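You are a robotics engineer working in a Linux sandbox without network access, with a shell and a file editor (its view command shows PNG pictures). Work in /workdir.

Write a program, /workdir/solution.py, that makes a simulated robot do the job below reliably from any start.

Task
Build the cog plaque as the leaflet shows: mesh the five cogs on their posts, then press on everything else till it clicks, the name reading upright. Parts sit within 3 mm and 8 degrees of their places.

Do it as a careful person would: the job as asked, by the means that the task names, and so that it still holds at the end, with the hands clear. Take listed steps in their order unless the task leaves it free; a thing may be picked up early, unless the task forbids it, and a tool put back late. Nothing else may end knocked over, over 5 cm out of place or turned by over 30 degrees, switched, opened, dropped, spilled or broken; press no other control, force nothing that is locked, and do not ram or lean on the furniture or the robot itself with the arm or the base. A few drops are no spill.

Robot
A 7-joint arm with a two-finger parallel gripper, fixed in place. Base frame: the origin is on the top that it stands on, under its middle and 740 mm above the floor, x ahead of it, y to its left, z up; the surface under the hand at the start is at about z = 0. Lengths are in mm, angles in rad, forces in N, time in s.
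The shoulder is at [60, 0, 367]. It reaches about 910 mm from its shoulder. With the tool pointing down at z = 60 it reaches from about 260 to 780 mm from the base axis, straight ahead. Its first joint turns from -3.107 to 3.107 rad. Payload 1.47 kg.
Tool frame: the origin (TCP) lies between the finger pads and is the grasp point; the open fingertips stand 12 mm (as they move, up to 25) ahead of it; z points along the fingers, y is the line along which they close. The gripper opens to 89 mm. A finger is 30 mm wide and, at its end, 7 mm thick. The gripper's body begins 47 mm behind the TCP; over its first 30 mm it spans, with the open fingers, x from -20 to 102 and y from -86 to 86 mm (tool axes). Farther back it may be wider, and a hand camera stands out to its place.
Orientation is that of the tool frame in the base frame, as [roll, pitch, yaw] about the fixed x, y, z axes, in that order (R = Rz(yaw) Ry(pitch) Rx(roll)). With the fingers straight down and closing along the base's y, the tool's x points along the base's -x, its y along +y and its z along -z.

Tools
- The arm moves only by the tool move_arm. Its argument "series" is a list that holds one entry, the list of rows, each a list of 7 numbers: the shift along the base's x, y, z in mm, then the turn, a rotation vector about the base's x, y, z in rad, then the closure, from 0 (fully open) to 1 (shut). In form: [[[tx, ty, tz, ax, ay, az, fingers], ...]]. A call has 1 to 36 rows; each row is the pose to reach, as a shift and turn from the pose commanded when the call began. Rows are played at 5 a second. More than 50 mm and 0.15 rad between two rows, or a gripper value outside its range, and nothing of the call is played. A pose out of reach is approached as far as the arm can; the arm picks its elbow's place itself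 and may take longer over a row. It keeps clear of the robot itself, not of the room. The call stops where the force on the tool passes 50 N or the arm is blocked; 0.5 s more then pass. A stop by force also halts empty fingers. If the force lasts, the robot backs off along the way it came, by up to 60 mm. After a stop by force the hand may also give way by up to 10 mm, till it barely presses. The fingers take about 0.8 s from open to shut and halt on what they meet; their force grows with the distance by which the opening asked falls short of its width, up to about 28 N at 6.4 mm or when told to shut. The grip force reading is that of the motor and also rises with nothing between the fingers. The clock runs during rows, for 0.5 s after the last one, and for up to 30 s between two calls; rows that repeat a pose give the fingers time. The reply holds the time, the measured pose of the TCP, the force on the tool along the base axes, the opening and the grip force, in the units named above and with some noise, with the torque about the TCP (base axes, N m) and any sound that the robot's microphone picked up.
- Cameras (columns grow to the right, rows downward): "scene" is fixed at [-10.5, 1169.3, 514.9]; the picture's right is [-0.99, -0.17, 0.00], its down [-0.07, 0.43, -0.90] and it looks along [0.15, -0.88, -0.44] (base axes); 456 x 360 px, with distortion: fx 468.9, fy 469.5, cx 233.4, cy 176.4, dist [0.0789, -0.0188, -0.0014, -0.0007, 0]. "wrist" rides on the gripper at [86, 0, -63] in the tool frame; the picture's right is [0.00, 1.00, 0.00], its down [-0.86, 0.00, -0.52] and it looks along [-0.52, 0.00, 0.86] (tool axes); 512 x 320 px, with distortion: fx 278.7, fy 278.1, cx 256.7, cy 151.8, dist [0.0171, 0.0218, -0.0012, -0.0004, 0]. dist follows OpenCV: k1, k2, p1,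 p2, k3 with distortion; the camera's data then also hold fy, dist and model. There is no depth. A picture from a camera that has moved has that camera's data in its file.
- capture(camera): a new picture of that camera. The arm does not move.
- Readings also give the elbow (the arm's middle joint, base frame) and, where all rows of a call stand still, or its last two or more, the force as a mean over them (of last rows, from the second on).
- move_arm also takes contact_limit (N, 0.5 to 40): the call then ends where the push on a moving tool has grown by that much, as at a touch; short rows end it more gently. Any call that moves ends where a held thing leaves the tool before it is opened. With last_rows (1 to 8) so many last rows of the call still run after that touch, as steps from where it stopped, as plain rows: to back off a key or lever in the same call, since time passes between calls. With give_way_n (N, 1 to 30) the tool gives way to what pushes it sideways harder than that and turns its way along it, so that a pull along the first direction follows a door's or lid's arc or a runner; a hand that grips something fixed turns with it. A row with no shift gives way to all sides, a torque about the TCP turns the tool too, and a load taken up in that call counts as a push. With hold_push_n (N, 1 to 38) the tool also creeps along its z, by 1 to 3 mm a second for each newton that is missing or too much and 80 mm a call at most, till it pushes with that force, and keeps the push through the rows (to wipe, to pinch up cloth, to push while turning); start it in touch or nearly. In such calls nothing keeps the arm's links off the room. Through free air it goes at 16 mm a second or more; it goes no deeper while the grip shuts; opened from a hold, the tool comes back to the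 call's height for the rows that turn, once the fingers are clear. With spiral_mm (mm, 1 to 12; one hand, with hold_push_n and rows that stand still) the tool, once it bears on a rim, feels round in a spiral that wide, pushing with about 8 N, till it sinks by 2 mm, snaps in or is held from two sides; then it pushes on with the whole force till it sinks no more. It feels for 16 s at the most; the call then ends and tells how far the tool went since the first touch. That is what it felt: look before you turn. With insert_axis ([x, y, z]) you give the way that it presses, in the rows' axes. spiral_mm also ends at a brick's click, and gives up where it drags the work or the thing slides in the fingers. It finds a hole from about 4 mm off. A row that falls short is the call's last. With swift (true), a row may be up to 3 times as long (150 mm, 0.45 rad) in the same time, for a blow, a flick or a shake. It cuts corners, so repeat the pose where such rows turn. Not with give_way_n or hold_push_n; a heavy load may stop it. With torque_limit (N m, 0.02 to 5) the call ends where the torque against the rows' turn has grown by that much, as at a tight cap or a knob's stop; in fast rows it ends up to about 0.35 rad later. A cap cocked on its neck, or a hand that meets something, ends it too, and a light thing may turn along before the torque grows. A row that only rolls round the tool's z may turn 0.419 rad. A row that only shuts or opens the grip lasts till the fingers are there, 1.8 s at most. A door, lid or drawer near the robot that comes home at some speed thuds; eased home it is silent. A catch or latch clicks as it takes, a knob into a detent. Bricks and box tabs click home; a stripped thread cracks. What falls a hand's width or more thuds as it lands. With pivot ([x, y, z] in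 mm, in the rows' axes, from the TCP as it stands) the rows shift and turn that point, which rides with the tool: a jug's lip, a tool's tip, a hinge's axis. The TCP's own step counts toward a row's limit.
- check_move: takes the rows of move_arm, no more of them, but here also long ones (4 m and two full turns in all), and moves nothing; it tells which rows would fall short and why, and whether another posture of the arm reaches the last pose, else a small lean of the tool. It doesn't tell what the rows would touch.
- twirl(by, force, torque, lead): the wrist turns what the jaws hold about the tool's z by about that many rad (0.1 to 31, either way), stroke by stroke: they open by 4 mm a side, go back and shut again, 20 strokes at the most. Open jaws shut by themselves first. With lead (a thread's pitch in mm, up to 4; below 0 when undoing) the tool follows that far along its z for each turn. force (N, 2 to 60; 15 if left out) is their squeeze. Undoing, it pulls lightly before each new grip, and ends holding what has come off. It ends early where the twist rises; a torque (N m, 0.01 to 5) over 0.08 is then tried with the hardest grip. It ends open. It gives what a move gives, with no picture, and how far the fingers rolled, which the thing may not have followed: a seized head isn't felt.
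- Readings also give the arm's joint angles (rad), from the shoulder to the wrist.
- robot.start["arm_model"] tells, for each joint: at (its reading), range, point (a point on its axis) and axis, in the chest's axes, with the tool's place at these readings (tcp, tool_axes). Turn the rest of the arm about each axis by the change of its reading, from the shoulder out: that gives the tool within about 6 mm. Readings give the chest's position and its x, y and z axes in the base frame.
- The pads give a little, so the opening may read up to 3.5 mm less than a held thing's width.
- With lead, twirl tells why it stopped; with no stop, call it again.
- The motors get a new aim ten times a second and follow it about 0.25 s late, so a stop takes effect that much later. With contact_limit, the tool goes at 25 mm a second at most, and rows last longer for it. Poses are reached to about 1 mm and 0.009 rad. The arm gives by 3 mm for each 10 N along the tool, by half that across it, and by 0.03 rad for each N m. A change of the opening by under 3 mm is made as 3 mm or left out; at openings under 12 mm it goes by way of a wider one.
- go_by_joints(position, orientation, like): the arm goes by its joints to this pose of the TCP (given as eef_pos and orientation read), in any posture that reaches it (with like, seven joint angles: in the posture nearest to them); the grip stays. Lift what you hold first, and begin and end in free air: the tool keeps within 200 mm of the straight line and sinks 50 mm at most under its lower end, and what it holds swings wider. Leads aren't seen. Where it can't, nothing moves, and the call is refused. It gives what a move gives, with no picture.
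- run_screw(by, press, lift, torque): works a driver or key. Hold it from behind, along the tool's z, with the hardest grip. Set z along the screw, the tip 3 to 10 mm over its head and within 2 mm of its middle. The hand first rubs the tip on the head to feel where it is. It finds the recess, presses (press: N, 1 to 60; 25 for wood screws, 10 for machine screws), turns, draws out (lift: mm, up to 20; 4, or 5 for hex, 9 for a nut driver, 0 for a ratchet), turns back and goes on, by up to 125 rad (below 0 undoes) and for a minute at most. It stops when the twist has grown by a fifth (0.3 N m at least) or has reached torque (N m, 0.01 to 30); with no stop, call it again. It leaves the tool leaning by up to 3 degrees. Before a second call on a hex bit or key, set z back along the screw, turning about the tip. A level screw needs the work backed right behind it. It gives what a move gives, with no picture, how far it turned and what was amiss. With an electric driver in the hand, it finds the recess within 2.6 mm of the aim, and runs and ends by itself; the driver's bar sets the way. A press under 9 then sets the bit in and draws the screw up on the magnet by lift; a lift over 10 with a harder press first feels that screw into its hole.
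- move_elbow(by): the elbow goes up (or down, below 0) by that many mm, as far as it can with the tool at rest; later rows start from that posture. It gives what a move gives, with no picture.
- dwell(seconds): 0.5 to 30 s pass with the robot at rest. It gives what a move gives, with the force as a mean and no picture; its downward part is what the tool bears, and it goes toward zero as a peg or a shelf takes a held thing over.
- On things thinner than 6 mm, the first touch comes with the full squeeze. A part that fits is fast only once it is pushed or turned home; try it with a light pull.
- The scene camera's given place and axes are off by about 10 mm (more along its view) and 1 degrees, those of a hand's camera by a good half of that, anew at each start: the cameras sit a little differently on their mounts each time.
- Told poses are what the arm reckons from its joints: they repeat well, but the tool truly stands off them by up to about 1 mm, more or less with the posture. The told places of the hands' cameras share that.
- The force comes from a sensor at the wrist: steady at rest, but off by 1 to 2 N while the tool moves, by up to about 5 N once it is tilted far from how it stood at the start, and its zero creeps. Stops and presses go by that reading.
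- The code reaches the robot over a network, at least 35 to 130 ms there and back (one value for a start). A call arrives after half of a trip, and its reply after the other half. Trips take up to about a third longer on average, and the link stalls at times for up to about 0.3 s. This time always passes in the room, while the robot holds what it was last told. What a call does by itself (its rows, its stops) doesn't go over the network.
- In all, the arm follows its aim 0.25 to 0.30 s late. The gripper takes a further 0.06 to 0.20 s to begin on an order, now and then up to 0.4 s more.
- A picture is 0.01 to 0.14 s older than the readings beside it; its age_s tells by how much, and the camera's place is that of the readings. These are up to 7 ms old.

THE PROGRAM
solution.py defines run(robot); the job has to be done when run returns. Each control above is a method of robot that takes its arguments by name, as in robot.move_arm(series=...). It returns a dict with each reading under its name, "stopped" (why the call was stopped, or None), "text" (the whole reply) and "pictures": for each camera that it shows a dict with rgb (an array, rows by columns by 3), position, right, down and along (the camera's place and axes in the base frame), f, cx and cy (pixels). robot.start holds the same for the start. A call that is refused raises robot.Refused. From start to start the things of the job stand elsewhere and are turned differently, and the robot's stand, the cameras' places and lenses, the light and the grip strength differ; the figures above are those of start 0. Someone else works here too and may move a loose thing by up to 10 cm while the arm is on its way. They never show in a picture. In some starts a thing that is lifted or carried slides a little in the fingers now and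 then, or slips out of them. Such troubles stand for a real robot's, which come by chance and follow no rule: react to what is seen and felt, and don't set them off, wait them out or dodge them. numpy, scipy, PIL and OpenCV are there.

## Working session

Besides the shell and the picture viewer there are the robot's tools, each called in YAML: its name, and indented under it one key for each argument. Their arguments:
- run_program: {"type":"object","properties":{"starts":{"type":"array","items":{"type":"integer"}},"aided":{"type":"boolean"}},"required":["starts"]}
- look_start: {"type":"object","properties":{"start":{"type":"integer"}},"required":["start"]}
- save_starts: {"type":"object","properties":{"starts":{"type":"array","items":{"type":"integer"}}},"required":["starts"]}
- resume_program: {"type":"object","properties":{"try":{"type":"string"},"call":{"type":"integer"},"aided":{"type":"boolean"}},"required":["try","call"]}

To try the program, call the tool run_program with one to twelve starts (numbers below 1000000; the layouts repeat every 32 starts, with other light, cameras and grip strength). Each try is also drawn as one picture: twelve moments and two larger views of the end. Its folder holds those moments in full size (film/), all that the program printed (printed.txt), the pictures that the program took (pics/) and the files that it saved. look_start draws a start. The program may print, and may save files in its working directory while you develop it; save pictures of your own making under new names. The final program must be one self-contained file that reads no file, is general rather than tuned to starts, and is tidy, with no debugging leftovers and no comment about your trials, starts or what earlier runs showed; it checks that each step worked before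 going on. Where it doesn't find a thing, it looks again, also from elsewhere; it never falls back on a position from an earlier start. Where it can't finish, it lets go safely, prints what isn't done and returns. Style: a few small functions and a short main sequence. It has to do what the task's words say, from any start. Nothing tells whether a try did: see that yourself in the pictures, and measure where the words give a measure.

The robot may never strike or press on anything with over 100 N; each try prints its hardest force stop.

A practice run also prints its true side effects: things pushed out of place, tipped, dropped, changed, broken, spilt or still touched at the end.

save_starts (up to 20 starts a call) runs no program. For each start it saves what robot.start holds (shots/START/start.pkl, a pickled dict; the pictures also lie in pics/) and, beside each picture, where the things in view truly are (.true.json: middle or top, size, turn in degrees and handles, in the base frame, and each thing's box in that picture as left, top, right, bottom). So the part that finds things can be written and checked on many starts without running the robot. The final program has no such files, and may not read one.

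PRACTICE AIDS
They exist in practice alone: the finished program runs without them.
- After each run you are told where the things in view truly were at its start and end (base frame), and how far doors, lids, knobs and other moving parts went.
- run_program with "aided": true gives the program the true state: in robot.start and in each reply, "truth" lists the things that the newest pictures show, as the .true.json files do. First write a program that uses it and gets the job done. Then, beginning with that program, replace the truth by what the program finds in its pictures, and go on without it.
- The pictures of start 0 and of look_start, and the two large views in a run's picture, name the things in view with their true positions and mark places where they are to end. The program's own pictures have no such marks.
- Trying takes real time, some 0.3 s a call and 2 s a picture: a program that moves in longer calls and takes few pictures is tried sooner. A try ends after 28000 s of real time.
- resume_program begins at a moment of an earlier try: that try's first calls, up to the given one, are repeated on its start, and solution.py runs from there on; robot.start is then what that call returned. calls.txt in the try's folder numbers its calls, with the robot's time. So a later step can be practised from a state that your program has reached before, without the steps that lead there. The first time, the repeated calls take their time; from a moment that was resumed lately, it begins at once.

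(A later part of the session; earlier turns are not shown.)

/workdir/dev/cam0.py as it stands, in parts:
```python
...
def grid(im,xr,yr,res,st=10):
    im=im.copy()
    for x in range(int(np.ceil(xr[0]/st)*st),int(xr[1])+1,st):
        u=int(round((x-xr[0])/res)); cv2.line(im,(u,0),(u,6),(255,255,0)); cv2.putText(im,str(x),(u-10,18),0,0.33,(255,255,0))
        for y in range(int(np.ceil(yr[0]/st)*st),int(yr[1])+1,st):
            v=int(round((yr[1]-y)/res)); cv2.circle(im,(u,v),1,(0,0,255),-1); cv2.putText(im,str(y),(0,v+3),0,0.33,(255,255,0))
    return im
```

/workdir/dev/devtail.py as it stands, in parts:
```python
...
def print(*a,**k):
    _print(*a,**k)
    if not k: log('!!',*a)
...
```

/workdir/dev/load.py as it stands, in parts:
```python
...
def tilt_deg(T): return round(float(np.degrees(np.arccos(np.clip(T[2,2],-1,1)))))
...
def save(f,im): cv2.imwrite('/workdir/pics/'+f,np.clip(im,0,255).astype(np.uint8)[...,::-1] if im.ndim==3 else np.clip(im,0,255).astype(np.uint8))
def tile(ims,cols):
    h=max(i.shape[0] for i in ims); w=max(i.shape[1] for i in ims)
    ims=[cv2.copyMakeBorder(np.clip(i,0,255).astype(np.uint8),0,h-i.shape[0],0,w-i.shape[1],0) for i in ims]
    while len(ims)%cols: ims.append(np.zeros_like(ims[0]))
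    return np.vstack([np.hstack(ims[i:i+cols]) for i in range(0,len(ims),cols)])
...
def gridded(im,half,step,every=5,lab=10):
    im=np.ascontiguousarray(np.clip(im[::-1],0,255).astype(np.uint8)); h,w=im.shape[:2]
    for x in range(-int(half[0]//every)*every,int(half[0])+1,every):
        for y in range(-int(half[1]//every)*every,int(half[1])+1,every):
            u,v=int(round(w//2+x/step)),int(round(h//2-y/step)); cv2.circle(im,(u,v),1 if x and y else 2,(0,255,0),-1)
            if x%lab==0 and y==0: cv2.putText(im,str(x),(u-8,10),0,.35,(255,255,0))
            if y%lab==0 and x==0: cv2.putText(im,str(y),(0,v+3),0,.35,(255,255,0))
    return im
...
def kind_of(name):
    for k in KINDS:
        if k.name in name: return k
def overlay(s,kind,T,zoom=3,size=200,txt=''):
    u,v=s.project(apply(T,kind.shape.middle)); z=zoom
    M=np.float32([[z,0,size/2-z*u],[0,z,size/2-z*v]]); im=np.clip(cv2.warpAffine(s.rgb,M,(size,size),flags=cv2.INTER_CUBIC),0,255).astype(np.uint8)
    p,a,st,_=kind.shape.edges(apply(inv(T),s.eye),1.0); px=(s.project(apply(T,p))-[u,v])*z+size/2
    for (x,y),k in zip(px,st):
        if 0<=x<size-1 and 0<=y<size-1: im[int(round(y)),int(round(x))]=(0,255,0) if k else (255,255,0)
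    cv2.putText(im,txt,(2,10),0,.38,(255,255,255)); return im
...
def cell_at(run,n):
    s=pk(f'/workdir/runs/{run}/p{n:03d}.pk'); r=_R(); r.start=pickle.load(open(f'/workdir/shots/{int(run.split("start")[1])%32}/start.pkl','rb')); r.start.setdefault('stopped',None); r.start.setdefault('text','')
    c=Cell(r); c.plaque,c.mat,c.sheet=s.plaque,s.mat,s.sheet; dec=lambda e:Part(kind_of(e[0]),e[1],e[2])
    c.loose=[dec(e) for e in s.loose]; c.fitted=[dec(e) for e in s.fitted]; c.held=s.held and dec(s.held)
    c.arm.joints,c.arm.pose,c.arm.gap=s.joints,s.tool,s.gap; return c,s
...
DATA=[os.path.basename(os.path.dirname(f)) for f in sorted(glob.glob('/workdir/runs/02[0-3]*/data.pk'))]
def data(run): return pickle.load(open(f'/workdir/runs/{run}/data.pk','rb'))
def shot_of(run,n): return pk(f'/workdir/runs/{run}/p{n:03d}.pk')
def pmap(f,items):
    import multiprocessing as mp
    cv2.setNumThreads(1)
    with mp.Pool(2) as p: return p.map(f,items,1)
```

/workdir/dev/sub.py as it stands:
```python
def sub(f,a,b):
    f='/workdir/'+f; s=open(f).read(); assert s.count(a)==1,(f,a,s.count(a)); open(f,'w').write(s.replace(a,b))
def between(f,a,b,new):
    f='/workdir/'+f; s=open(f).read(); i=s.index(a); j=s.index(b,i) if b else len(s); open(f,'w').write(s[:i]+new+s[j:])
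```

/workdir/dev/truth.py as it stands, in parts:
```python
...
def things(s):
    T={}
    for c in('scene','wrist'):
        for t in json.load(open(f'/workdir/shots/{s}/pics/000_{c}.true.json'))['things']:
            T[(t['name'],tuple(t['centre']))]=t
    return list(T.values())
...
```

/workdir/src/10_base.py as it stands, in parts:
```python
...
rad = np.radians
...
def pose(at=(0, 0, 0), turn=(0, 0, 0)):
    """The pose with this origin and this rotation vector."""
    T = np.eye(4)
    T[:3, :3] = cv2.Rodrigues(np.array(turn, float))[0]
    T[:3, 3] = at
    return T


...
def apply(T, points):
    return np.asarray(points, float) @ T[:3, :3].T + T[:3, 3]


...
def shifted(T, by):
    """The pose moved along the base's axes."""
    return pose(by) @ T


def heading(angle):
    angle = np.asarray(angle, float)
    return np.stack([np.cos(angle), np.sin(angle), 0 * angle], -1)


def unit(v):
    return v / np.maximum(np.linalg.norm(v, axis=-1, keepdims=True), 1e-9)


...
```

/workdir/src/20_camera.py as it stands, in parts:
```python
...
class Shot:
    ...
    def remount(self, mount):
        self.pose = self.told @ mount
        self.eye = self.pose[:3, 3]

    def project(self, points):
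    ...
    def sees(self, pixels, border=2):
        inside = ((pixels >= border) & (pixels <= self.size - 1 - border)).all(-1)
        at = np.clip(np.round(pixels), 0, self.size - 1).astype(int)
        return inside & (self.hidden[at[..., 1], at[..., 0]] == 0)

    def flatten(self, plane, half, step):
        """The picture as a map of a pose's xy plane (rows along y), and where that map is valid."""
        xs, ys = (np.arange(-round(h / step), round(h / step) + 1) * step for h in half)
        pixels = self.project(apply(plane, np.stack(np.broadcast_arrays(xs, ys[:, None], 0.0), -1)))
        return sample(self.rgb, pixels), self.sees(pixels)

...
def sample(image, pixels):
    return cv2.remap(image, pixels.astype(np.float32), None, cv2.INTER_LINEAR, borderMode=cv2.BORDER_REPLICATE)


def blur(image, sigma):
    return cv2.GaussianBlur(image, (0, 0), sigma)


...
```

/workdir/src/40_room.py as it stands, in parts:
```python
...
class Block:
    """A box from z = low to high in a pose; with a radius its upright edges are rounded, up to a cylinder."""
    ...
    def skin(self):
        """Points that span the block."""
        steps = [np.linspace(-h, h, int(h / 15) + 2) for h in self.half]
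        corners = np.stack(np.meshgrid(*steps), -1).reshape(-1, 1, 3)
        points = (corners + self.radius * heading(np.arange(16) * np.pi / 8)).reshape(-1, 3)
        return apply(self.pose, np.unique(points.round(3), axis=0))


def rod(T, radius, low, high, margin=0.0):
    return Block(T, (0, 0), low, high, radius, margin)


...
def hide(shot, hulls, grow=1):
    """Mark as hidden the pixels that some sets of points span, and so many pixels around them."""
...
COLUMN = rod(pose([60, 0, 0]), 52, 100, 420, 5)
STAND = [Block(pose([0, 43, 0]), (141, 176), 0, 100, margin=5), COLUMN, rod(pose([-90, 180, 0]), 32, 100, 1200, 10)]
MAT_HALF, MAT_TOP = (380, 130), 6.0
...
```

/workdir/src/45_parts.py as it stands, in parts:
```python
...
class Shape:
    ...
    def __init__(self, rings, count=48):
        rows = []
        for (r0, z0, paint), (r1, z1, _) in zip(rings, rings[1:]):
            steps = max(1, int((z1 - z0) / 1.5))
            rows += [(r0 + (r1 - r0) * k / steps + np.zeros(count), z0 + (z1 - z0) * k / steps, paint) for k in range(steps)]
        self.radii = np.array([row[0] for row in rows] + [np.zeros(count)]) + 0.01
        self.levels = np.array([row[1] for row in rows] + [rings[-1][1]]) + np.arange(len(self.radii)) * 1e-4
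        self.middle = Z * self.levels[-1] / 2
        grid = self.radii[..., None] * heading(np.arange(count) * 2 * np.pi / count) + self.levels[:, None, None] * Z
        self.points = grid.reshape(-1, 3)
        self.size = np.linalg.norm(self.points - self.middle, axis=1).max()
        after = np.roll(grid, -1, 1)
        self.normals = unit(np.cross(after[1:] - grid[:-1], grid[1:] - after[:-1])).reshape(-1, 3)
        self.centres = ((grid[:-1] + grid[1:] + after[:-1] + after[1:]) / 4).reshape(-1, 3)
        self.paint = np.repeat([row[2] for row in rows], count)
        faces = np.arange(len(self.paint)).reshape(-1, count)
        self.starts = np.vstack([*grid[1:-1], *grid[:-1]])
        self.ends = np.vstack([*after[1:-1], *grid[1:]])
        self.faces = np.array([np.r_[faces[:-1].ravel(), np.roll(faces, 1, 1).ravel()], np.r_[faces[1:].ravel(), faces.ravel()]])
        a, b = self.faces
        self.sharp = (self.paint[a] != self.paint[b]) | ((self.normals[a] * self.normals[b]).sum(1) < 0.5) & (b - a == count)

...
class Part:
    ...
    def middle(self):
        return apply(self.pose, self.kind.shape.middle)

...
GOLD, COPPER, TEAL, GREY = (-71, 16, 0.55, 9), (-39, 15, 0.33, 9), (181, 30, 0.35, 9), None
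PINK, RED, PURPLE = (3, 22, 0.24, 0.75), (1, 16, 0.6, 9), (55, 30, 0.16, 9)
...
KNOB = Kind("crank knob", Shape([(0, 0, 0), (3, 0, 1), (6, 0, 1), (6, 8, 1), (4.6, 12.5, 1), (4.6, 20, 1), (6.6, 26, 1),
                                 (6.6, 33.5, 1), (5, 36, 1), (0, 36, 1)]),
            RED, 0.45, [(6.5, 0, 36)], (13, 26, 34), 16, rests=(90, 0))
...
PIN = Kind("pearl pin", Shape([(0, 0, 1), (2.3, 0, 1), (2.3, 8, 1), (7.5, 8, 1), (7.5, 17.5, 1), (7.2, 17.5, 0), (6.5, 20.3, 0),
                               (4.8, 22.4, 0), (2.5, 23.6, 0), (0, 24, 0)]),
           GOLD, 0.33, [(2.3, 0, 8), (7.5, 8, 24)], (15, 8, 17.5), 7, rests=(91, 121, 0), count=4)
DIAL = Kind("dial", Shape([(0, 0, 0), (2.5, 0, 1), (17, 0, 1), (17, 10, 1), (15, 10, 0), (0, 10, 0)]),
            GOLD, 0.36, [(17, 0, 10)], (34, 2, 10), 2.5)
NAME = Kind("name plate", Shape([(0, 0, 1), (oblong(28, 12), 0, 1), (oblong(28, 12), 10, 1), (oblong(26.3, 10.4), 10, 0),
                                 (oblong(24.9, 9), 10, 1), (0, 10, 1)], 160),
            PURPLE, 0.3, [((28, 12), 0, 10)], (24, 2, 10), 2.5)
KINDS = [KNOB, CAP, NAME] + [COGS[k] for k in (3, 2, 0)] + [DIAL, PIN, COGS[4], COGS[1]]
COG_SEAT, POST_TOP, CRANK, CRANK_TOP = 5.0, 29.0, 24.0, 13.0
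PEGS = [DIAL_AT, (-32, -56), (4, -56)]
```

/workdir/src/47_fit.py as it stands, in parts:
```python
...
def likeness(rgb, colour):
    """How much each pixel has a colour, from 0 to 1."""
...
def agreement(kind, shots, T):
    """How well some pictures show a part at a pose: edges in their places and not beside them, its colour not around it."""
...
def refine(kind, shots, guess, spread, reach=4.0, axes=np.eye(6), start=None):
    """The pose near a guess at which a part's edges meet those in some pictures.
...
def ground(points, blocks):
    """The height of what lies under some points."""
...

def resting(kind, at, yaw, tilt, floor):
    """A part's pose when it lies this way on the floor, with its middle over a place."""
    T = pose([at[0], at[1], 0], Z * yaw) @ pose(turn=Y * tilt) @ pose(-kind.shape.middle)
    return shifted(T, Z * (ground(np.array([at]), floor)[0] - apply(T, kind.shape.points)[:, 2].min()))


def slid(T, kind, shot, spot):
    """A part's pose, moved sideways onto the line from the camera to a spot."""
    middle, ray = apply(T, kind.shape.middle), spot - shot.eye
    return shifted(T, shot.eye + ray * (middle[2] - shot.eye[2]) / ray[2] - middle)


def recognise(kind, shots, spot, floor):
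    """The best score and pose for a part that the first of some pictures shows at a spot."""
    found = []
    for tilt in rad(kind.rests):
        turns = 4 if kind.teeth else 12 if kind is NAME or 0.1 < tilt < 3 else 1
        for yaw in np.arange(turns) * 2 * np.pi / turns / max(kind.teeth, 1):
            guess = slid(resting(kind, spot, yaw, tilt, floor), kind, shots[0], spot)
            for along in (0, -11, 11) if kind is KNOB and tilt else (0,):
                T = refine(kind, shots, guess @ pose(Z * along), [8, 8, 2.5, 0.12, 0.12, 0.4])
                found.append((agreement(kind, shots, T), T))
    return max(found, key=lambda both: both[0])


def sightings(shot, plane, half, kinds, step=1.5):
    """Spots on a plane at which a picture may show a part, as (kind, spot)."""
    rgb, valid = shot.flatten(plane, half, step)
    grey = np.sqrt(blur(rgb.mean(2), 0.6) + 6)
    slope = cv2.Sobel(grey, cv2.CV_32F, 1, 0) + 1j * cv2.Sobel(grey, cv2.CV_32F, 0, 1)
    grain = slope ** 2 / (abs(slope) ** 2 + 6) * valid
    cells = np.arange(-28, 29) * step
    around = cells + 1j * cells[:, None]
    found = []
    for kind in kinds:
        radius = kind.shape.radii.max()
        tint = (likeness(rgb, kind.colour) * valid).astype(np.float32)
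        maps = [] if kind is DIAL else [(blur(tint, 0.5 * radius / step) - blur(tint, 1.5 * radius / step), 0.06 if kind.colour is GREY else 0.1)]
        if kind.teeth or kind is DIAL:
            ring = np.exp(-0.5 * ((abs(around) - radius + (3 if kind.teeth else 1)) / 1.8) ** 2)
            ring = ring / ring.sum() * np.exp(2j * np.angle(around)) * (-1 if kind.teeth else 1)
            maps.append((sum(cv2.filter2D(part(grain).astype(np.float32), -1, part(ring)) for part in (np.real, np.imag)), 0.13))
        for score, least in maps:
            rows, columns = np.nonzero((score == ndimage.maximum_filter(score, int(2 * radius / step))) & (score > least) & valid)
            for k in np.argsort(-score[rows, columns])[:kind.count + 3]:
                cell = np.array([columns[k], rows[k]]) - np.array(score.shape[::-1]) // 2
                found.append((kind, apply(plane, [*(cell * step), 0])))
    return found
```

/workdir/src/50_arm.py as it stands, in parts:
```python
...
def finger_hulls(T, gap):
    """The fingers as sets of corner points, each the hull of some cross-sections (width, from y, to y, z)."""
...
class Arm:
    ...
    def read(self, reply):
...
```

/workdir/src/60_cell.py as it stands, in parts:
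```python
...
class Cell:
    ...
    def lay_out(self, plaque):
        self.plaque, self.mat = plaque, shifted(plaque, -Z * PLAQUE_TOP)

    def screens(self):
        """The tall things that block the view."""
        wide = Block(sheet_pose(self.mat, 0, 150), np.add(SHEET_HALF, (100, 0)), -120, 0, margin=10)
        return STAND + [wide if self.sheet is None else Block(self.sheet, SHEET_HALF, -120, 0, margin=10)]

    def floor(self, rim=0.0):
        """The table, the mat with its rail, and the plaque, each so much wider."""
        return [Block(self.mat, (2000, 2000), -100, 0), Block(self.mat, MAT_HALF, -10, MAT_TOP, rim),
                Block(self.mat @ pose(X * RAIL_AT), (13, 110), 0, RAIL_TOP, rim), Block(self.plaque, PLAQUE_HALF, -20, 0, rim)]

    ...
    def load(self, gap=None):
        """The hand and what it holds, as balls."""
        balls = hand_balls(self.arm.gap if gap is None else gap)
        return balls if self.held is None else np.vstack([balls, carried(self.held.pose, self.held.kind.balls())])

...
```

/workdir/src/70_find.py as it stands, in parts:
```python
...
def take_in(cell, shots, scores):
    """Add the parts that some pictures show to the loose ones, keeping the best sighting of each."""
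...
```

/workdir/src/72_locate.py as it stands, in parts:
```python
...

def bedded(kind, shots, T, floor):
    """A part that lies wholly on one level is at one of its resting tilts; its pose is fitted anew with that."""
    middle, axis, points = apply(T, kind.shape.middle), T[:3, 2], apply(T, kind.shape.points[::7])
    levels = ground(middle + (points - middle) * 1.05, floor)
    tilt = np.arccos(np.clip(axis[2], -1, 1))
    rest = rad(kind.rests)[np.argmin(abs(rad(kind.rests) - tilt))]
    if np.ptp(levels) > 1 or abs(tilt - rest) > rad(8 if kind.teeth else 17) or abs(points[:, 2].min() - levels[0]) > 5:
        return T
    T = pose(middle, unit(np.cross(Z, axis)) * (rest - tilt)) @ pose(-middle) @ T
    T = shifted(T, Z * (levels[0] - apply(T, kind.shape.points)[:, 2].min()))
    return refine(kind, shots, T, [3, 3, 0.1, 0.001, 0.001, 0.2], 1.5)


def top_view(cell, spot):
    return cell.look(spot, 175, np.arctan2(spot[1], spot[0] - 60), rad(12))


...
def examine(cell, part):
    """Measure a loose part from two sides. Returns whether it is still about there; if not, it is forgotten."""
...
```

View /workdir/pics/st.png

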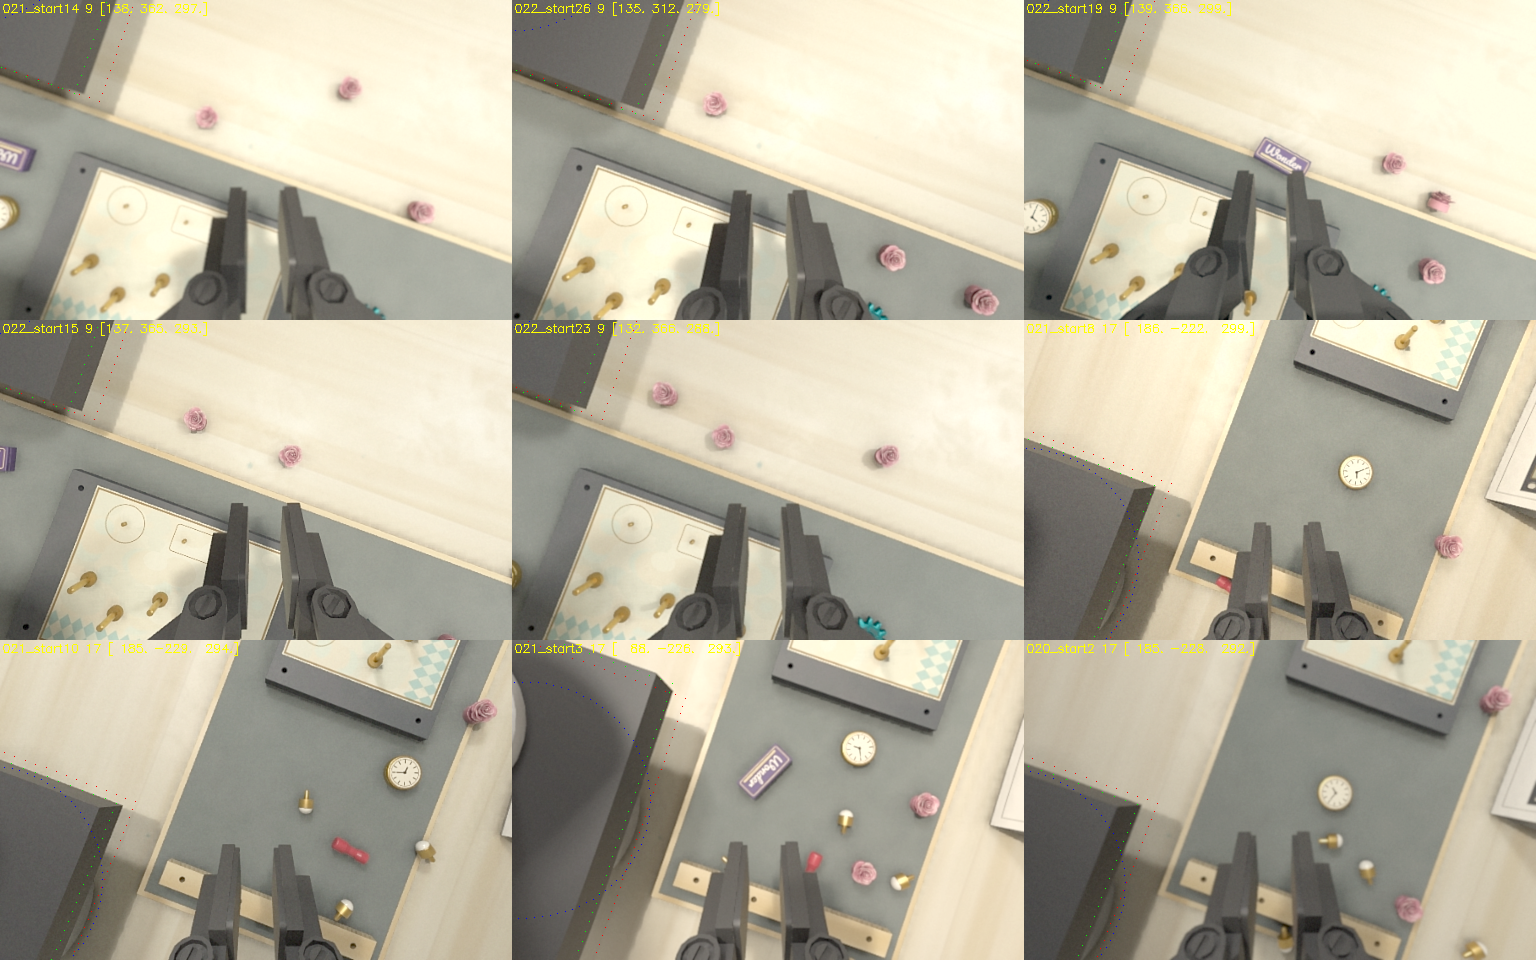

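```bash
cd /workdir; cat > dev/t4.py <<'E'
exec(open('/workdir/dev/load.py').read())
cal=pickle.load(open('/workdir/dev/cal.pk','rb'))
ims=[]
for run,n,c in (('022_start26',9,(135,205)),('022_start15',9,(135,205)),('021_start3',17,(135,-120)),('021_start8',17,(135,-120)),('021_start11',17,(135,0)),('021_start11',16,(135,-120))):
    s=shot_of(run,n); s.remount(cal[run][0]); s.rgb=255*(s.rgb/255)**0.5
    im=s.flatten(pose([*c,82]),(50,50),0.25)[0]; ims.append(gridded(im,(50,50),0.25,10,10)); print(s.eye)
save('st.png',tile(ims,3))
E
python3 dev/t4.py
```

```text
[134.95 311.9  278.9 ]
[136.54 364.71 292.59]
[  87.61 -226.27  293.4 ]
[ 186.45 -221.64  299.34]
[229.08  75.31 283.85]
[248.66 -85.71 283.95]
```

View /workdir/pics/st.png

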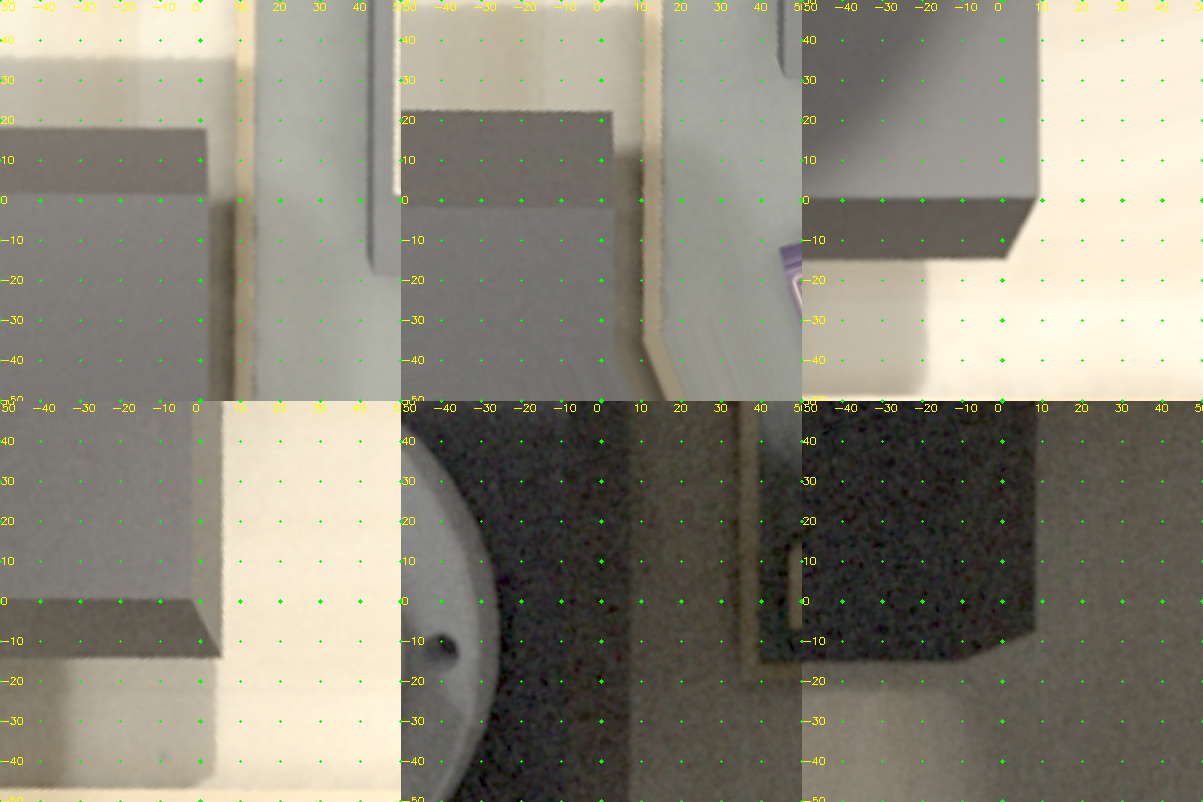

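```bash
cd /workdir; python3 - <<'E'
exec(open('/workdir/dev/sub.py').read())
sub('src/40_room.py','''STAND = [Block(pose([0, 43, 0]), (141, 176), 0, 100, margin=5), COLUMN, rod(pose([-90, 180, 0]), 32, 100, 1200, 10)]''',
'''STAND = [rod(pose(), 123, 0, 72, 5), Block(pose([0, 44, 0]), (139, 175), 72, 104, margin=5), COLUMN,
         rod(pose([-90, 180, 0]), 32, 100, 1200, 10)]''')
E
cat >> dev/load.py <<'E'
CAL=pickle.load(open('/workdir/dev/cal.pk','rb'))
RUNS=[r for r in DATA if data(r).get('survey')]
def layout(run): return int(run.split('start')[1])%32
def truths(run):
    import truth as tr
    out=[t for t in data(run)['truth'] if kind_of(t['name']) and 'leaflet' not in t['name']]
    for t in tr.things(layout(run)):
        k=kind_of(t['name'])
        if k and sum(u['name']==t['name'] for u in out)<k.count and not any(u['name']==t['name'] and np.linalg.norm(np.subtract(u['centre'],t['centre']))<12 for u in out): out.append(t)
    return out
def data_cell(run):
    c,_=cell_at(run,data(run)['survey'][0]); c.arm.mount=CAL[run][0]; c.lay_out(CAL[run][1]); return c
def data_shot(c,run,n):
    s=shot_of(run,n); s.remount(c.arm.mount); s.hidden[:]=0; hide(s,finger_hulls(s.tool,s.gap)); hide(s,[b.skin() for b in c.screens()],3); s.n=n; return s
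E
cat > dev/sv_all.py <<'E'
exec(open('/workdir/dev/load.py').read())
def one(run):
    c=data_cell(run); shots=[data_shot(c,run,n) for n in data(run)['survey']]; sc={}; t0=time.process_time()
    take_in(c,shots,sc); return run,[(p.kind.name,p.pose,sc[p]) for p in c.loose],time.process_time()-t0
runs=[r for r in RUNS if len(sys.argv)<2 or str(layout(r)) in sys.argv[1:]]
res=pmap(one,runs); pickle.dump(res,open('/workdir/dev/sv.pk','wb'))
nm=nf=0
for run,found,dt in res:
    T=truths(run); found=[(Part(kind_of(n),P),s) for n,P,s in found]; msg=[]
    near=lambda p,t: p.kind is kind_of(t['name']) and np.linalg.norm((p.middle-t['centre'])[:2])<12
    for t in T:
        if not any(near(p,t) for p,_ in found): msg.append(f"MISS {t['name']} {t['centre']} {t['tilt']}"); nm+=1
    for p,s in found:
        if not any(near(p,t) for t in T):
            unk=sum(kind_of(t['name']) is p.kind for t in T)<p.kind.count
            msg.append(f"{'unk' if unk else 'FALSE'} {p.kind.name} {p.middle.round()} {s:.2f}"); nf+=not unk
    print(run,f'{dt:.0f}s',msg)
print('miss',nm,'false',nf)
E
time python3 dev/sv_all.py
```

```text
Still running in the background as job /tmp/bash_jobs.1000/b5fea7cdf721 (pid 5085).
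```

```bash
cat /tmp/bash_jobs.1000/b5fea7cdf721/stdout /tmp/bash_jobs.1000/b5fea7cdf721/stderr
```

```text
020_start2 41s ['MISS steel cog [819.0, -286.0, 12.0] 12']
021_start10 44s []
021_start11 42s ['MISS steel cog [415.0, 599.0, 13.0] 17']
021_start12 43s []
021_start13 48s ['MISS name plate [314.0, 4.0, 11.0] 0', 'FALSE name plate [326.  17.  10.] 0.33']
021_start14 45s ['MISS steel cog [285.0, 708.0, 14.0] 21', 'unk name plate [223. 123.  10.] 0.45']
021_start3 47s ['MISS name plate [104.0, -218.0, 11.0] 0', 'FALSE name plate [ 116. -221.    8.] 0.45']
021_start4 44s []
021_start5 45s []
021_start6 48s ['unk name plate [216.  37.  10.] 0.59']
021_start7 44s ['unk name plate [ 163. -220.    9.] 0.49']
021_start8 49s ['unk name plate [ 381. -150.    9.] 0.54']
021_start9 47s ['unk name plate [ 252. -230.    9.] 0.70']
022_start15 46s ['unk name plate [215. 105.   6.] 0.58']
022_start16 41s []
022_start17 39s ['MISS crank knob [287.0, -92.0, 12.0] 89', 'FALSE crank knob [284. -79.  24.] 1.03']
022_start18 35s []
022_start19 39s []
022_start20 41s ['MISS steel cog [413.0, 585.0, 13.0] 19', 'unk name plate [214.  50.   7.] 0.44']
022_start21 37s ['MISS name plate [378.0, 239.0, 5.0] 0']
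022_start22 33s []
022_start23 35s []
022_start24 36s []
022_start25 35s []
022_start26 35s ['unk name plate [238.  16.   7.] 0.68']
023_start27 36s []
023_start28 37s []
023_start29 40s ['MISS steel cog [146.0, 593.0, 14.0] 21', 'unk name plate [231.  62.   7.] 0.58']
023_start30 35s []
023_start31 34s ['MISS steel cog [300.0, 720.0, 12.0] 12', 'unk name plate [240.  86.  11.] 0.54']
miss 10 false 3

real	10m58.502s
user	20m23.309s
sys	0m1.762s
```

```bash
cd /workdir; cat > dev/t5.py <<'E'
exec(open('/workdir/dev/load.py').read())
ims=[]
for l,name in ((2,'steel'),(11,'steel'),(14,'steel'),(20,'steel'),(29,'steel'),(31,'steel'),(13,'name'),(3,'name'),(21,'name'),(17,'knob')):
    run=[r for r in RUNS if layout(r)==l][0]; c=data_cell(run); t=[t for t in truths(run) if name in t['name']][0]; k=kind_of(t['name']); at=np.array(t['centre'])
    row=[]
    for n in data(run)['survey']:
        s=data_shot(c,run,n)
        if s.sees(s.project(at)):
            sp=[np.linalg.norm((q-at)[:2]) for _,q in sightings(s,pose([at[0],at[1],13]),(300,300),[k])]
            sc,T=recognise(k,[s],at,c.floor()); row.append(overlay(s,k,T,3,150,f'{l} {sc:.2f} t{tilt_deg(T)} sp{min(sp+[999]):.0f}'))
    ims+=(row+[np.zeros((150,150,3))]*4)[:4]
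save('t5.png',tile(ims,8))
E
python3 dev/t5.py
```

```text
(no output)
```

View /workdir/pics/t5.png

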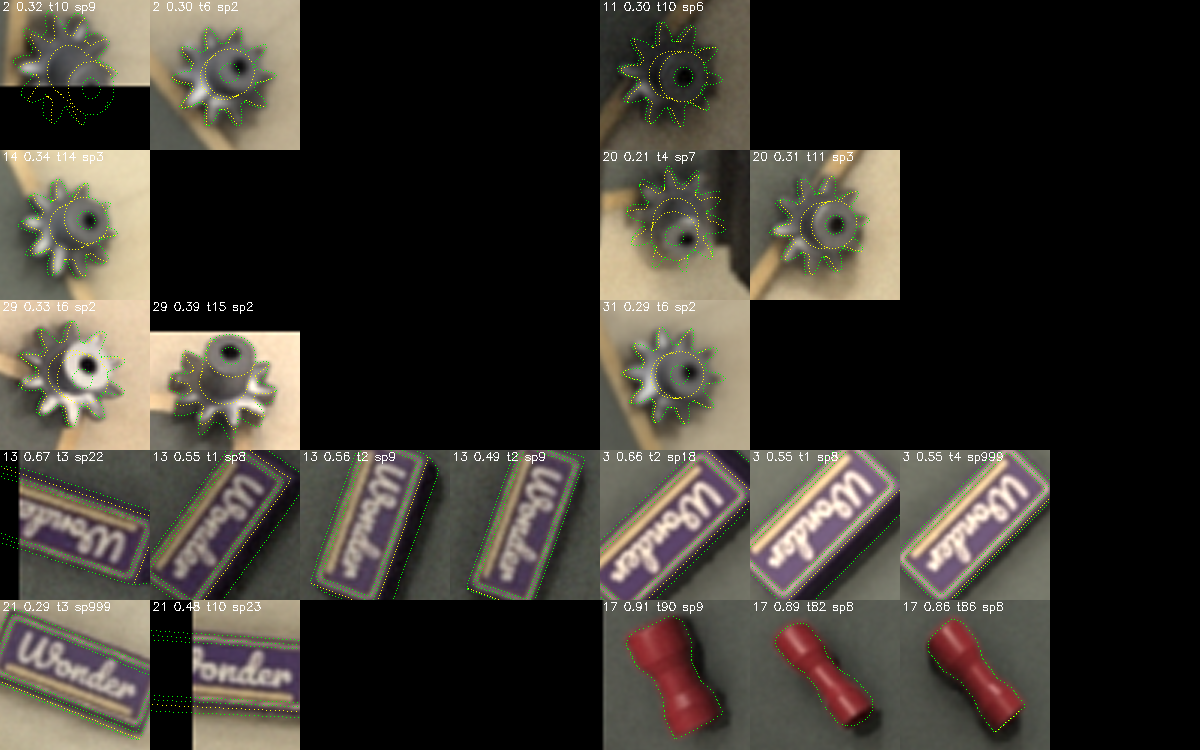

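```bash
cd /workdir; cat > dev/ex_all.py <<'E'
exec(open('/workdir/dev/load.py').read())
def log(*a): pass
def one(run):
    out=[]
    for t,a,b in data(run)['close']:
        k=kind_of(t['name'])
        if k is None or 'leaflet' in t['name'] or len(sys.argv)>1 and not any(w in k.name for w in sys.argv[1:]): continue
        c=data_cell(run); A,B=data_shot(c,run,a),data_shot(c,run,b)
        globals()['top_view']=lambda *x:A; globals()['side_view']=lambda *x:B
        at=np.array(t['centre'])+np.random.default_rng(a).normal(0,2,3); p=Part(k,resting(k,at,0,rad(k.rests[0]),c.floor())); c.loose=[p]
        ok=examine(c,p); 
        sc=[round(agreement(k,[s],p.pose),2) for s in (A,B)]
        e=p.middle-t['centre']; dt=tilt_deg(p.pose)-t['tilt']
        bad=not ok or np.linalg.norm(e)>3.2 or abs(dt)>5
        im=[overlay(s,k,p.pose,2.2 if k.teeth or k is NAME else 3,128,txt) for s,txt in ((A,f"{layout(run)} {a} {ok} {sc[0]} {sc[1]}"),(B,f"t{t['tilt']} {dt:+d} e{np.linalg.norm(e):.1f}"))]
        out.append((run,a,k.name,t['tilt'],ok,sc,e,dt,bad,im,p.pose))
    return out
res=sum(pmap(one,RUNS),[]); pickle.dump(res,open('/workdir/dev/ex.pk','wb'))
for k in KINDS:
    R=[r for r in res if r[2]==k.name]
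    if R: print(k.name,len(R),'bad',sum(r[8] for r in R),'min sc',np.sort([min(r[5]) for r in R if r[4]])[:5],'err',np.std([r[6] for r in R if not r[8]],0),np.mean([r[6] for r in R if not r[8]],0))
bad=[r for r in res if r[8]]
for r in bad: print(*r[:8])
if bad: save('ex.png',tile(sum([r[9] for r in bad],[]),12))
E
time python3 dev/ex_all.py | sed 's/np.float64//g'
```

```text
crank knob 12 bad 2 min sc [0.5  0.6  0.61 0.62 0.64] err [1.12 1.05 0.8 ] [-0.07  0.42 -0.05]
rose cap 30 bad 14 min sc [0.36 0.38 0.38 0.39 0.4 ] err [0.71 0.97 0.78] [-0.38 -0.73 -0.04]
name plate 8 bad 1 min sc [0.14 0.47 0.5  0.58 0.63] err [0.76 0.87 0.64] [-0.13 -0.89 -0.49]
copper cog 4 bad 0 min sc [0.37 0.39 0.43 0.49] err [1.1  0.86 0.48] [-0.5   0.42  0.28]
pearl pin 49 bad 3 min sc [0.37 0.39 0.4  0.4  0.4 ] err [1.05 1.14 0.63] [-0.09 -0.22 -0.05]
iron cog 8 bad 0 min sc [0.36 0.39 0.4  0.43 0.43] err [1.49 1.25 0.42] [-0.53  0.84 -0.09]
steel cog 11 bad 4 min sc [0.28 0.34 0.35 0.35 0.36] err [0.84 1.38 0.96] [ 0.31 -0.1  -0.75]
021_start11 18 rose cap 0 True [(0.55), (0.38)] [-1.36 -0.86  1.36] 7
021_start11 22 steel cog 17 False [(0.15), (0.12)] [-2.8  -2.41 -4.67] -17
021_start13 18 rose cap 21 True [(0.68), (0.4)] [ 1.11 -0.19 -1.2 ] -16
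021_start14 22 steel cog 21 False [(0.2), (0.22)] [-2.8  -2.41 -4.81] -21
021_start3 20 steel cog 18 True [(0.37), (0.28)] [1.73 0.72 0.16] -13
021_start7 18 crank knob 101 True [(0.73), (0.64)] [ 1.27  0.53 -1.68] -20
021_start8 24 rose cap 25 True [(0.65), (0.48)] [-0.46  0.73 -0.52] -7
022_start17 18 rose cap 24 True [(0.66), (0.46)] [ 0.43 -0.82 -1.16] -12
022_start18 18 pearl pin 91 True [(0.53), (0.51)] [-1.1   0.15 -1.47] -6
022_start22 18 rose cap 0 True [(0.36), (0.44)] [ 0.52  0.82 -1.32] 11
022_start22 20 rose cap 0 True [(0.46), (0.64)] [ 1.64  0.96 -0.24] 8
022_start22 22 steel cog 14 False [(0.22), (0.1)] [-2.8  -2.41 -3.68] -14
022_start23 24 name plate 0 True [(0.91), (0.58)] [-1.39 -0.77 -2.96] 12
022_start24 18 rose cap 0 True [(0.54), (0.67)] [-0.38 -1.88 -0.42] 9
022_start24 22 rose cap 0 True [(0.65), (0.47)] [ 0.4  -1.73 -0.33] 13
022_start25 18 rose cap 1 True [(0.48), (0.39)] [ 0.5  -1.71 -0.1 ] 15
022_start25 20 crank knob 89 True [(0.72), (0.61)] [ 1.32 -1.61  3.02] -9
022_start26 18 pearl pin 0 False [(0.05), (0.07)] [-0.86 -2.26  2.49] 91
022_start26 20 pearl pin 91 True [(0.55), (0.43)] [ 0.57 -3.28 -2.64] -2
023_start27 18 rose cap 0 True [(0.52), (0.45)] [ 0.66 -0.4  -0.32] 14
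023_start27 26 rose cap 0 True [(0.67), (0.46)] [ 1.78  0.21 -1.  ] 13
023_start28 24 rose cap 0 True [(0.5), (0.46)] [-0.95 -0.55  0.78] 12
023_start29 18 rose cap 0 True [(0.51), (0.56)] [-1.21  1.05  2.15] 7
023_start31 18 rose cap 1 True [(0.46), (0.38)] [ 1.63 -0.99 -2.85] 4
real	1m1.363s
user	1m49.734s
sys	0m0.310s
```

View /workdir/pics/ex.png

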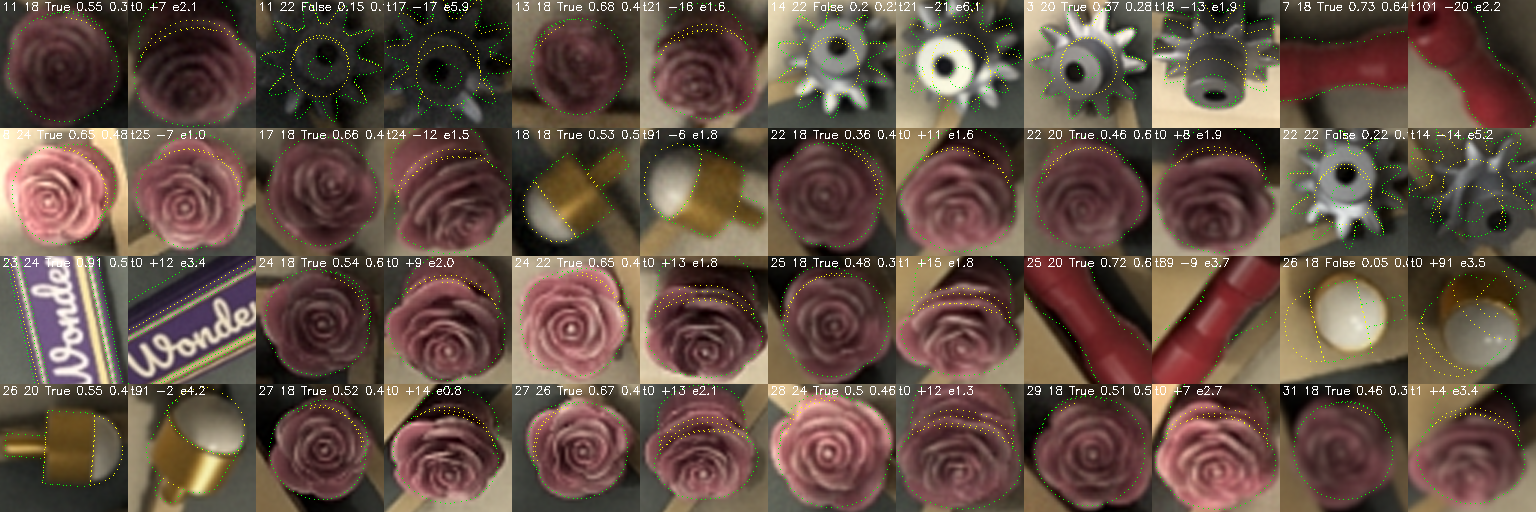

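```bash
cd /workdir; cat > dev/t6.py <<'E'
exec(open('/workdir/dev/load.py').read())
ims=[]
for run in RUNS:
    c=data_cell(run); ts=[t for t in truths(run) if 'name' in t['name']]
    if not ts: continue
    t=ts[0]; at=np.array(t['centre']); best=None
    for n in data(run)['survey']:
        s=data_shot(c,run,n); px=s.project(at)
        if s.sees(s.project(at+30*heading(np.arange(8)*.785))).all(): best=s
    if best is None: print(run,'no full view',at); continue
    s=best; rgb,valid=s.flatten(pose(at+Z*5,Z*rad(t['yaw'])),(40,24),0.5)
    L=likeness(s.rgb,PURPLE); px=s.project(apply(pose(at+Z*5,Z*rad(t['yaw'])),np.stack(np.broadcast_arrays(np.arange(-80,81)*.5,np.arange(-48,49)[:,None]*.5,0),-1)))
    Lm=sample(L.astype(np.float32),px); m=rgb[30:66,35:125].reshape(-1,3); lv=np.log(m.mean(0)+8); r,b=lv[0]-lv[1],lv[2]-lv[1]
    print(run,at,'mean hue',round(np.degrees(np.arctan2(b,r))),'depth',round(np.hypot(r,b),2),'like',Lm[30:66,35:125].mean().round(2),m.mean(0))
    ims+=[rgb,np.dstack([Lm*255]*3)]
save('t6.png',tile(ims,8))
E
python3 dev/t6.py
```

```text
021_start10 [ 379. -145.   10.] mean hue 10 depth 0.15 like 0.35 [146.28 125.61 129.06]
021_start11 [227. 160.  11.] mean hue -3 depth 0.13 like 0.28 [85.94 74.75 74.17]
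021_start12 [277. -51.  11.] mean hue 4 depth 0.12 like 0.25 [118.85 104.22 105.14]
021_start13 [314.   4.  11.] mean hue -4 depth 0.13 like 0.28 [122.6  106.95 105.83]
021_start3 [ 104. -218.   11.] mean hue 0 depth 0.14 like 0.28 [175.38 151.36 151.46]
021_start4 [219. 125.  11.] mean hue 10 depth 0.13 like 0.36 [128.38 112.14 114.97]
021_start5 [119. 339.   5.] mean hue 17 depth 0.14 like 0.33 [133.17 115.92 121.02]
022_start16 [224. 125.  11.] mean hue -3 depth 0.13 like 0.31 [132.32 115.55 114.83]
022_start18 [219.  75.  11.] mean hue -8 depth 0.12 like 0.23 [143.7  126.49 124.34]
022_start19 [147. 375.  11.] mean hue 14 depth 0.13 like 0.36 [168.57 147.01 152.31]
022_start21 [378. 239.   5.] mean hue -2 depth 0.12 like 0.25 [132.52 117.24 116.61]
022_start23 [209.  85.  11.] mean hue -3 depth 0.13 like 0.29 [130.94 114.03 113.13]
022_start24 [264. -62.  11.] mean hue 2 depth 0.14 like 0.33 [142.01 122.33 122.83]
022_start25 [219.  75.  11.] mean hue -3 depth 0.13 like 0.3 [143.09 125.08 124.32]
023_start27 [217.  95.  11.] mean hue 33 depth 0.15 like 0.49 [117.38 102.81 111.97]
023_start28 [219. 175.  11.] mean hue 0 depth 0.12 like 0.3 [166.37 146.29 146.28]
023_start30 [296.  -5.  11.] mean hue -4 depth 0.13 like 0.3 [126.78 110.7  109.59]
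```

View /workdir/pics/t6.png

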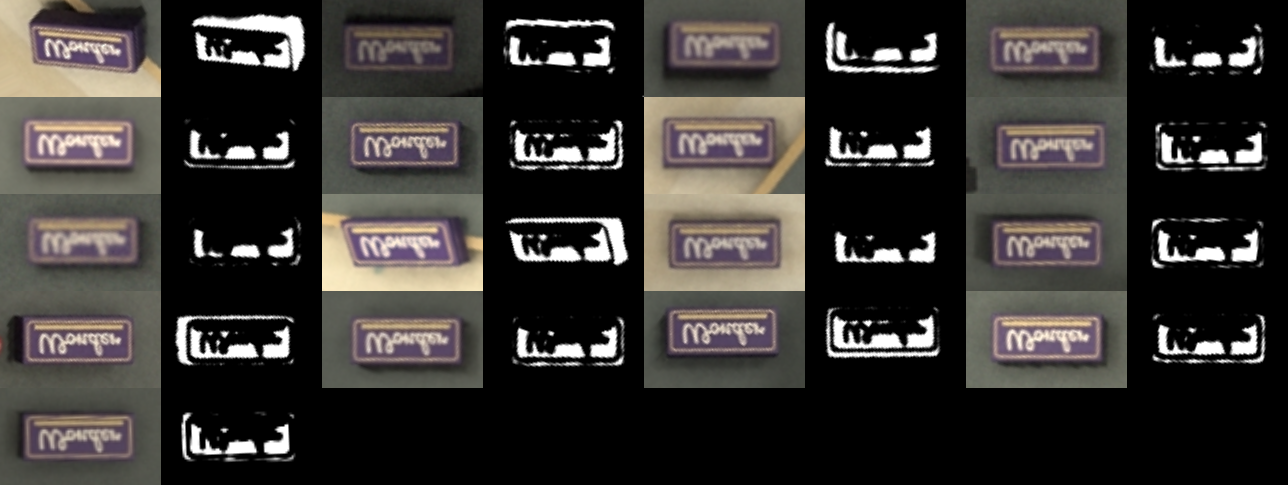

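```bash
cd /workdir; python3 - <<'E'
exec(open('/workdir/dev/sub.py').read())
sub('src/45_parts.py','''        after = np.roll(grid, -1, 1)
''','''        foot = grid[np.argmax(self.radii[:, 0] * (self.levels < 0.1)), ::count // 48]
        self.skin = np.vstack([self.points[::1 + count // 100], *(foot * share for share in np.linspace(0, 1, int(self.size)))])
        after = np.roll(grid, -1, 1)
''')
between('src/47_fit.py','def resting(','def slid(','''def laid(kind, T, floor):
    """A pose, lowered onto the floor under its middle. A pin can only stand upright in a hole."""
    level = ground(apply(T, [kind.shape.middle]), floor)[0] - PIN_SHANK * (kind is PIN and T[2, 2] > 0.9)
    return shifted(T, Z * (level - apply(T, kind.shape.points)[:, 2].min()))


def resting(kind, at, yaw, tilt, floor):
    """A part's pose when it lies this way on the floor, with its middle over a place."""
    return laid(kind, pose([at[0], at[1], 0], Z * yaw) @ pose(turn=Y * tilt) @ pose(-kind.shape.middle), floor)


def leanings(kind, T, floor):
    """Other poses, near a level one, in which a part may lie on or across an edge of the floor."""
    middle = apply(T, kind.shape.middle)
    points = apply(T, kind.shape.skin) - middle
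    levels = ground(middle + 1.3 * points, floor)
    if np.ptp(levels) < 1:
        return []
    downhill = unit((levels.mean() - levels) @ points * [1, 1, 0])
    turns = np.array([pose(turn=np.cross(Z, downhill) * angle) for angle in rad(np.arange(0, 38, 2))])
    turned, found = points @ turns[:, :3, :3].swapaxes(1, 2), [T]
    for at in (middle - 2.5 * downhill, middle + 2.5 * downhill):
        heights = (ground((at + turned).reshape(-1, 3), floor).reshape(len(turns), -1) - turned[..., 2]).max(1)
        for k in np.flatnonzero(heights[:-1] == ndimage.minimum_filter1d(heights, 7)[:-1])[:2]:
            option = pose([at[0], at[1], heights[k]]) @ turns[k] @ pose(-middle) @ T
            if all(abs(option[2, 3] - other[2, 3]) > 2 or np.linalg.norm(option[:3, 2] - other[:3, 2]) > 0.1 for other in found):
                found.append(option)
    return found[1:]


''')
between('src/47_fit.py','def recognise(','def sightings(','''def recognise(kind, shots, spot, floor):
    """The best score and pose for a part that the first of some pictures shows at a spot."""
    guesses = []
    for tilt in rad(kind.rests):
        period = np.pi if kind is NAME else 2 * np.pi / max(kind.teeth, 1)
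        turns = 4 if kind.teeth else 8 if kind is NAME else 12 if 0.1 < tilt < 3 else 1
        long_way = 11 * X if kind is NAME else 11 * Z if kind is KNOB and tilt else None
        for yaw in np.arange(turns) * period / turns:
            T = slid(resting(kind, spot, yaw, tilt, floor), kind, shots[0], spot)
            guesses += [T] + ([] if long_way is None else [T @ pose(long_way), T @ pose(-long_way)])
            guesses += [] if tilt or kind is PIN else [slid(other, kind, shots[0], spot) for other in leanings(kind, T, floor)]
    fits = [refine(kind, shots, guess, [8, 8, 2.5, 0.12, 0.12, 0.4]) for guess in guesses]
    return max(((agreement(kind, shots, T), T) for T in fits), key=lambda both: both[0])


''')
sub('src/47_fit.py','''blur(tint, 1.5 * radius / step), 0.06 if kind.colour is GREY else 0.1)]''','''blur(tint, 1.5 * radius / step), faint)]''')
sub('src/47_fit.py','''        maps = [] if kind is DIAL''','''        faint = {GREY: 0.06, PURPLE: 0.04}.get(kind.colour, 0.1)
        maps = [] if kind is DIAL''')
sub('src/45_parts.py','COG_SEAT, POST_TOP, CRANK, CRANK_TOP = 5.0, 29.0, 24.0, 13.0','COG_SEAT, POST_TOP, CRANK, CRANK_TOP, PIN_SHANK = 5.0, 29.0, 24.0, 13.0, 8.0')
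between('src/72_locate.py','def bedded(','def top_view(','''def bedded(kind, shots, T, floor):
    """A part's pose, fitted anew to the way of resting on the floor that suits the pictures; as it is, if none does."""
    middle, tilt = apply(T, kind.shape.middle), np.arccos(np.clip(T[2, 2], -1, 1))
    fits = [(agreement(kind, shots, T) - 0.13, T)]
    for rest in (rest for rest in rad(kind.rests) if abs(rest - tilt) < rad(38)):
        level = laid(kind, pose(middle, unit(np.cross(Z, T[:3, 2])) * (rest - tilt)) @ pose(-middle) @ T, floor)
        for guess in [level] + leanings(kind, level, floor):
            slack = 0.001 if np.allclose(guess[:3, 2], level[:3, 2]) else 0.03
            fit = refine(kind, shots, guess, [3, 3, 0.1 + 20 * slack, slack, slack, 0.2], 2.5)
            fits.append((agreement(kind, shots, fit) - slack, fit))
    log("bedded", [(round(score, 2), tilt_deg(fit)) for score, fit in fits])
    return max(fits, key=lambda both: both[0])[1]


''')
s=open('dev/ex_all.py').read()
s=s.replace("def log(*a): pass","LAST=[None]\ndef log(*a):\n    if a[0]=='bedded': LAST[0]=a[1]").replace("bad,im,p.pose))","bad,im,p.pose,LAST[0]))").replace("for r in bad: print(*r[:8])","for r in bad: print(*r[:8],r[11])")
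open('dev/ex_all.py','w').write(s)
E
time python3 dev/ex_all.py | sed 's/np.float64//g'
```

```text
crank knob 12 bad 1 min sc [0.5  0.55 0.59 0.62 0.65] err [1.14 1.13 0.62] [0.08 0.27 0.09]
rose cap 30 bad 1 min sc [0.36 0.38 0.38 0.4  0.4 ] err [1.09 1.03 0.57] [-0.04 -0.56 -0.1 ]
name plate 8 bad 0 min sc [0.14 0.48 0.5  0.51 0.62] err [0.73 0.84 0.57] [-0.21 -0.79 -0.44]
copper cog 4 bad 0 min sc [0.36 0.39 0.43 0.48] err [1.07 0.87 0.44] [-0.51  0.41  0.3 ]
pearl pin 49 bad 2 min sc [0.36 0.37 0.39 0.39 0.4 ] err [1.04 1.09 0.61] [-0.05 -0.2   0.14]
iron cog 8 bad 0 min sc [0.36 0.38 0.4  0.43 0.44] err [1.48 1.25 0.39] [-0.52  0.86 -0.03]
steel cog 11 bad 0 min sc [0.33 0.35 0.35 0.35 0.36] err [0.9  1.37 0.96] [ 0.34  0.35 -0.21]
021_start7 18 crank knob 101 True [(0.7), (0.68)] [ 1.46 -0.04  0.63] -26 [((0.55), 81), ((0.63), 90), ((0.66), 75)]
021_start8 24 rose cap 25 True [(0.65), (0.48)] [-0.37  0.84 -0.32] -6 [((0.44), 19), ((0.41), 0), ((0.5), 31), ((0.54), 19)]
022_start26 18 pearl pin 0 False [(0.05), (0.07)] [-0.86 -2.26  2.49] 91 [((0.39), 3), ((0.52), 0)]
022_start26 20 pearl pin 91 True [(0.54), (0.44)] [ 0.77 -3.38 -1.6 ] 0 [((0.36), 89), ((0.49), 91), ((0.31), 121)]
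real	1m23.030s
user	2m28.363s
sys	0m0.333s
```

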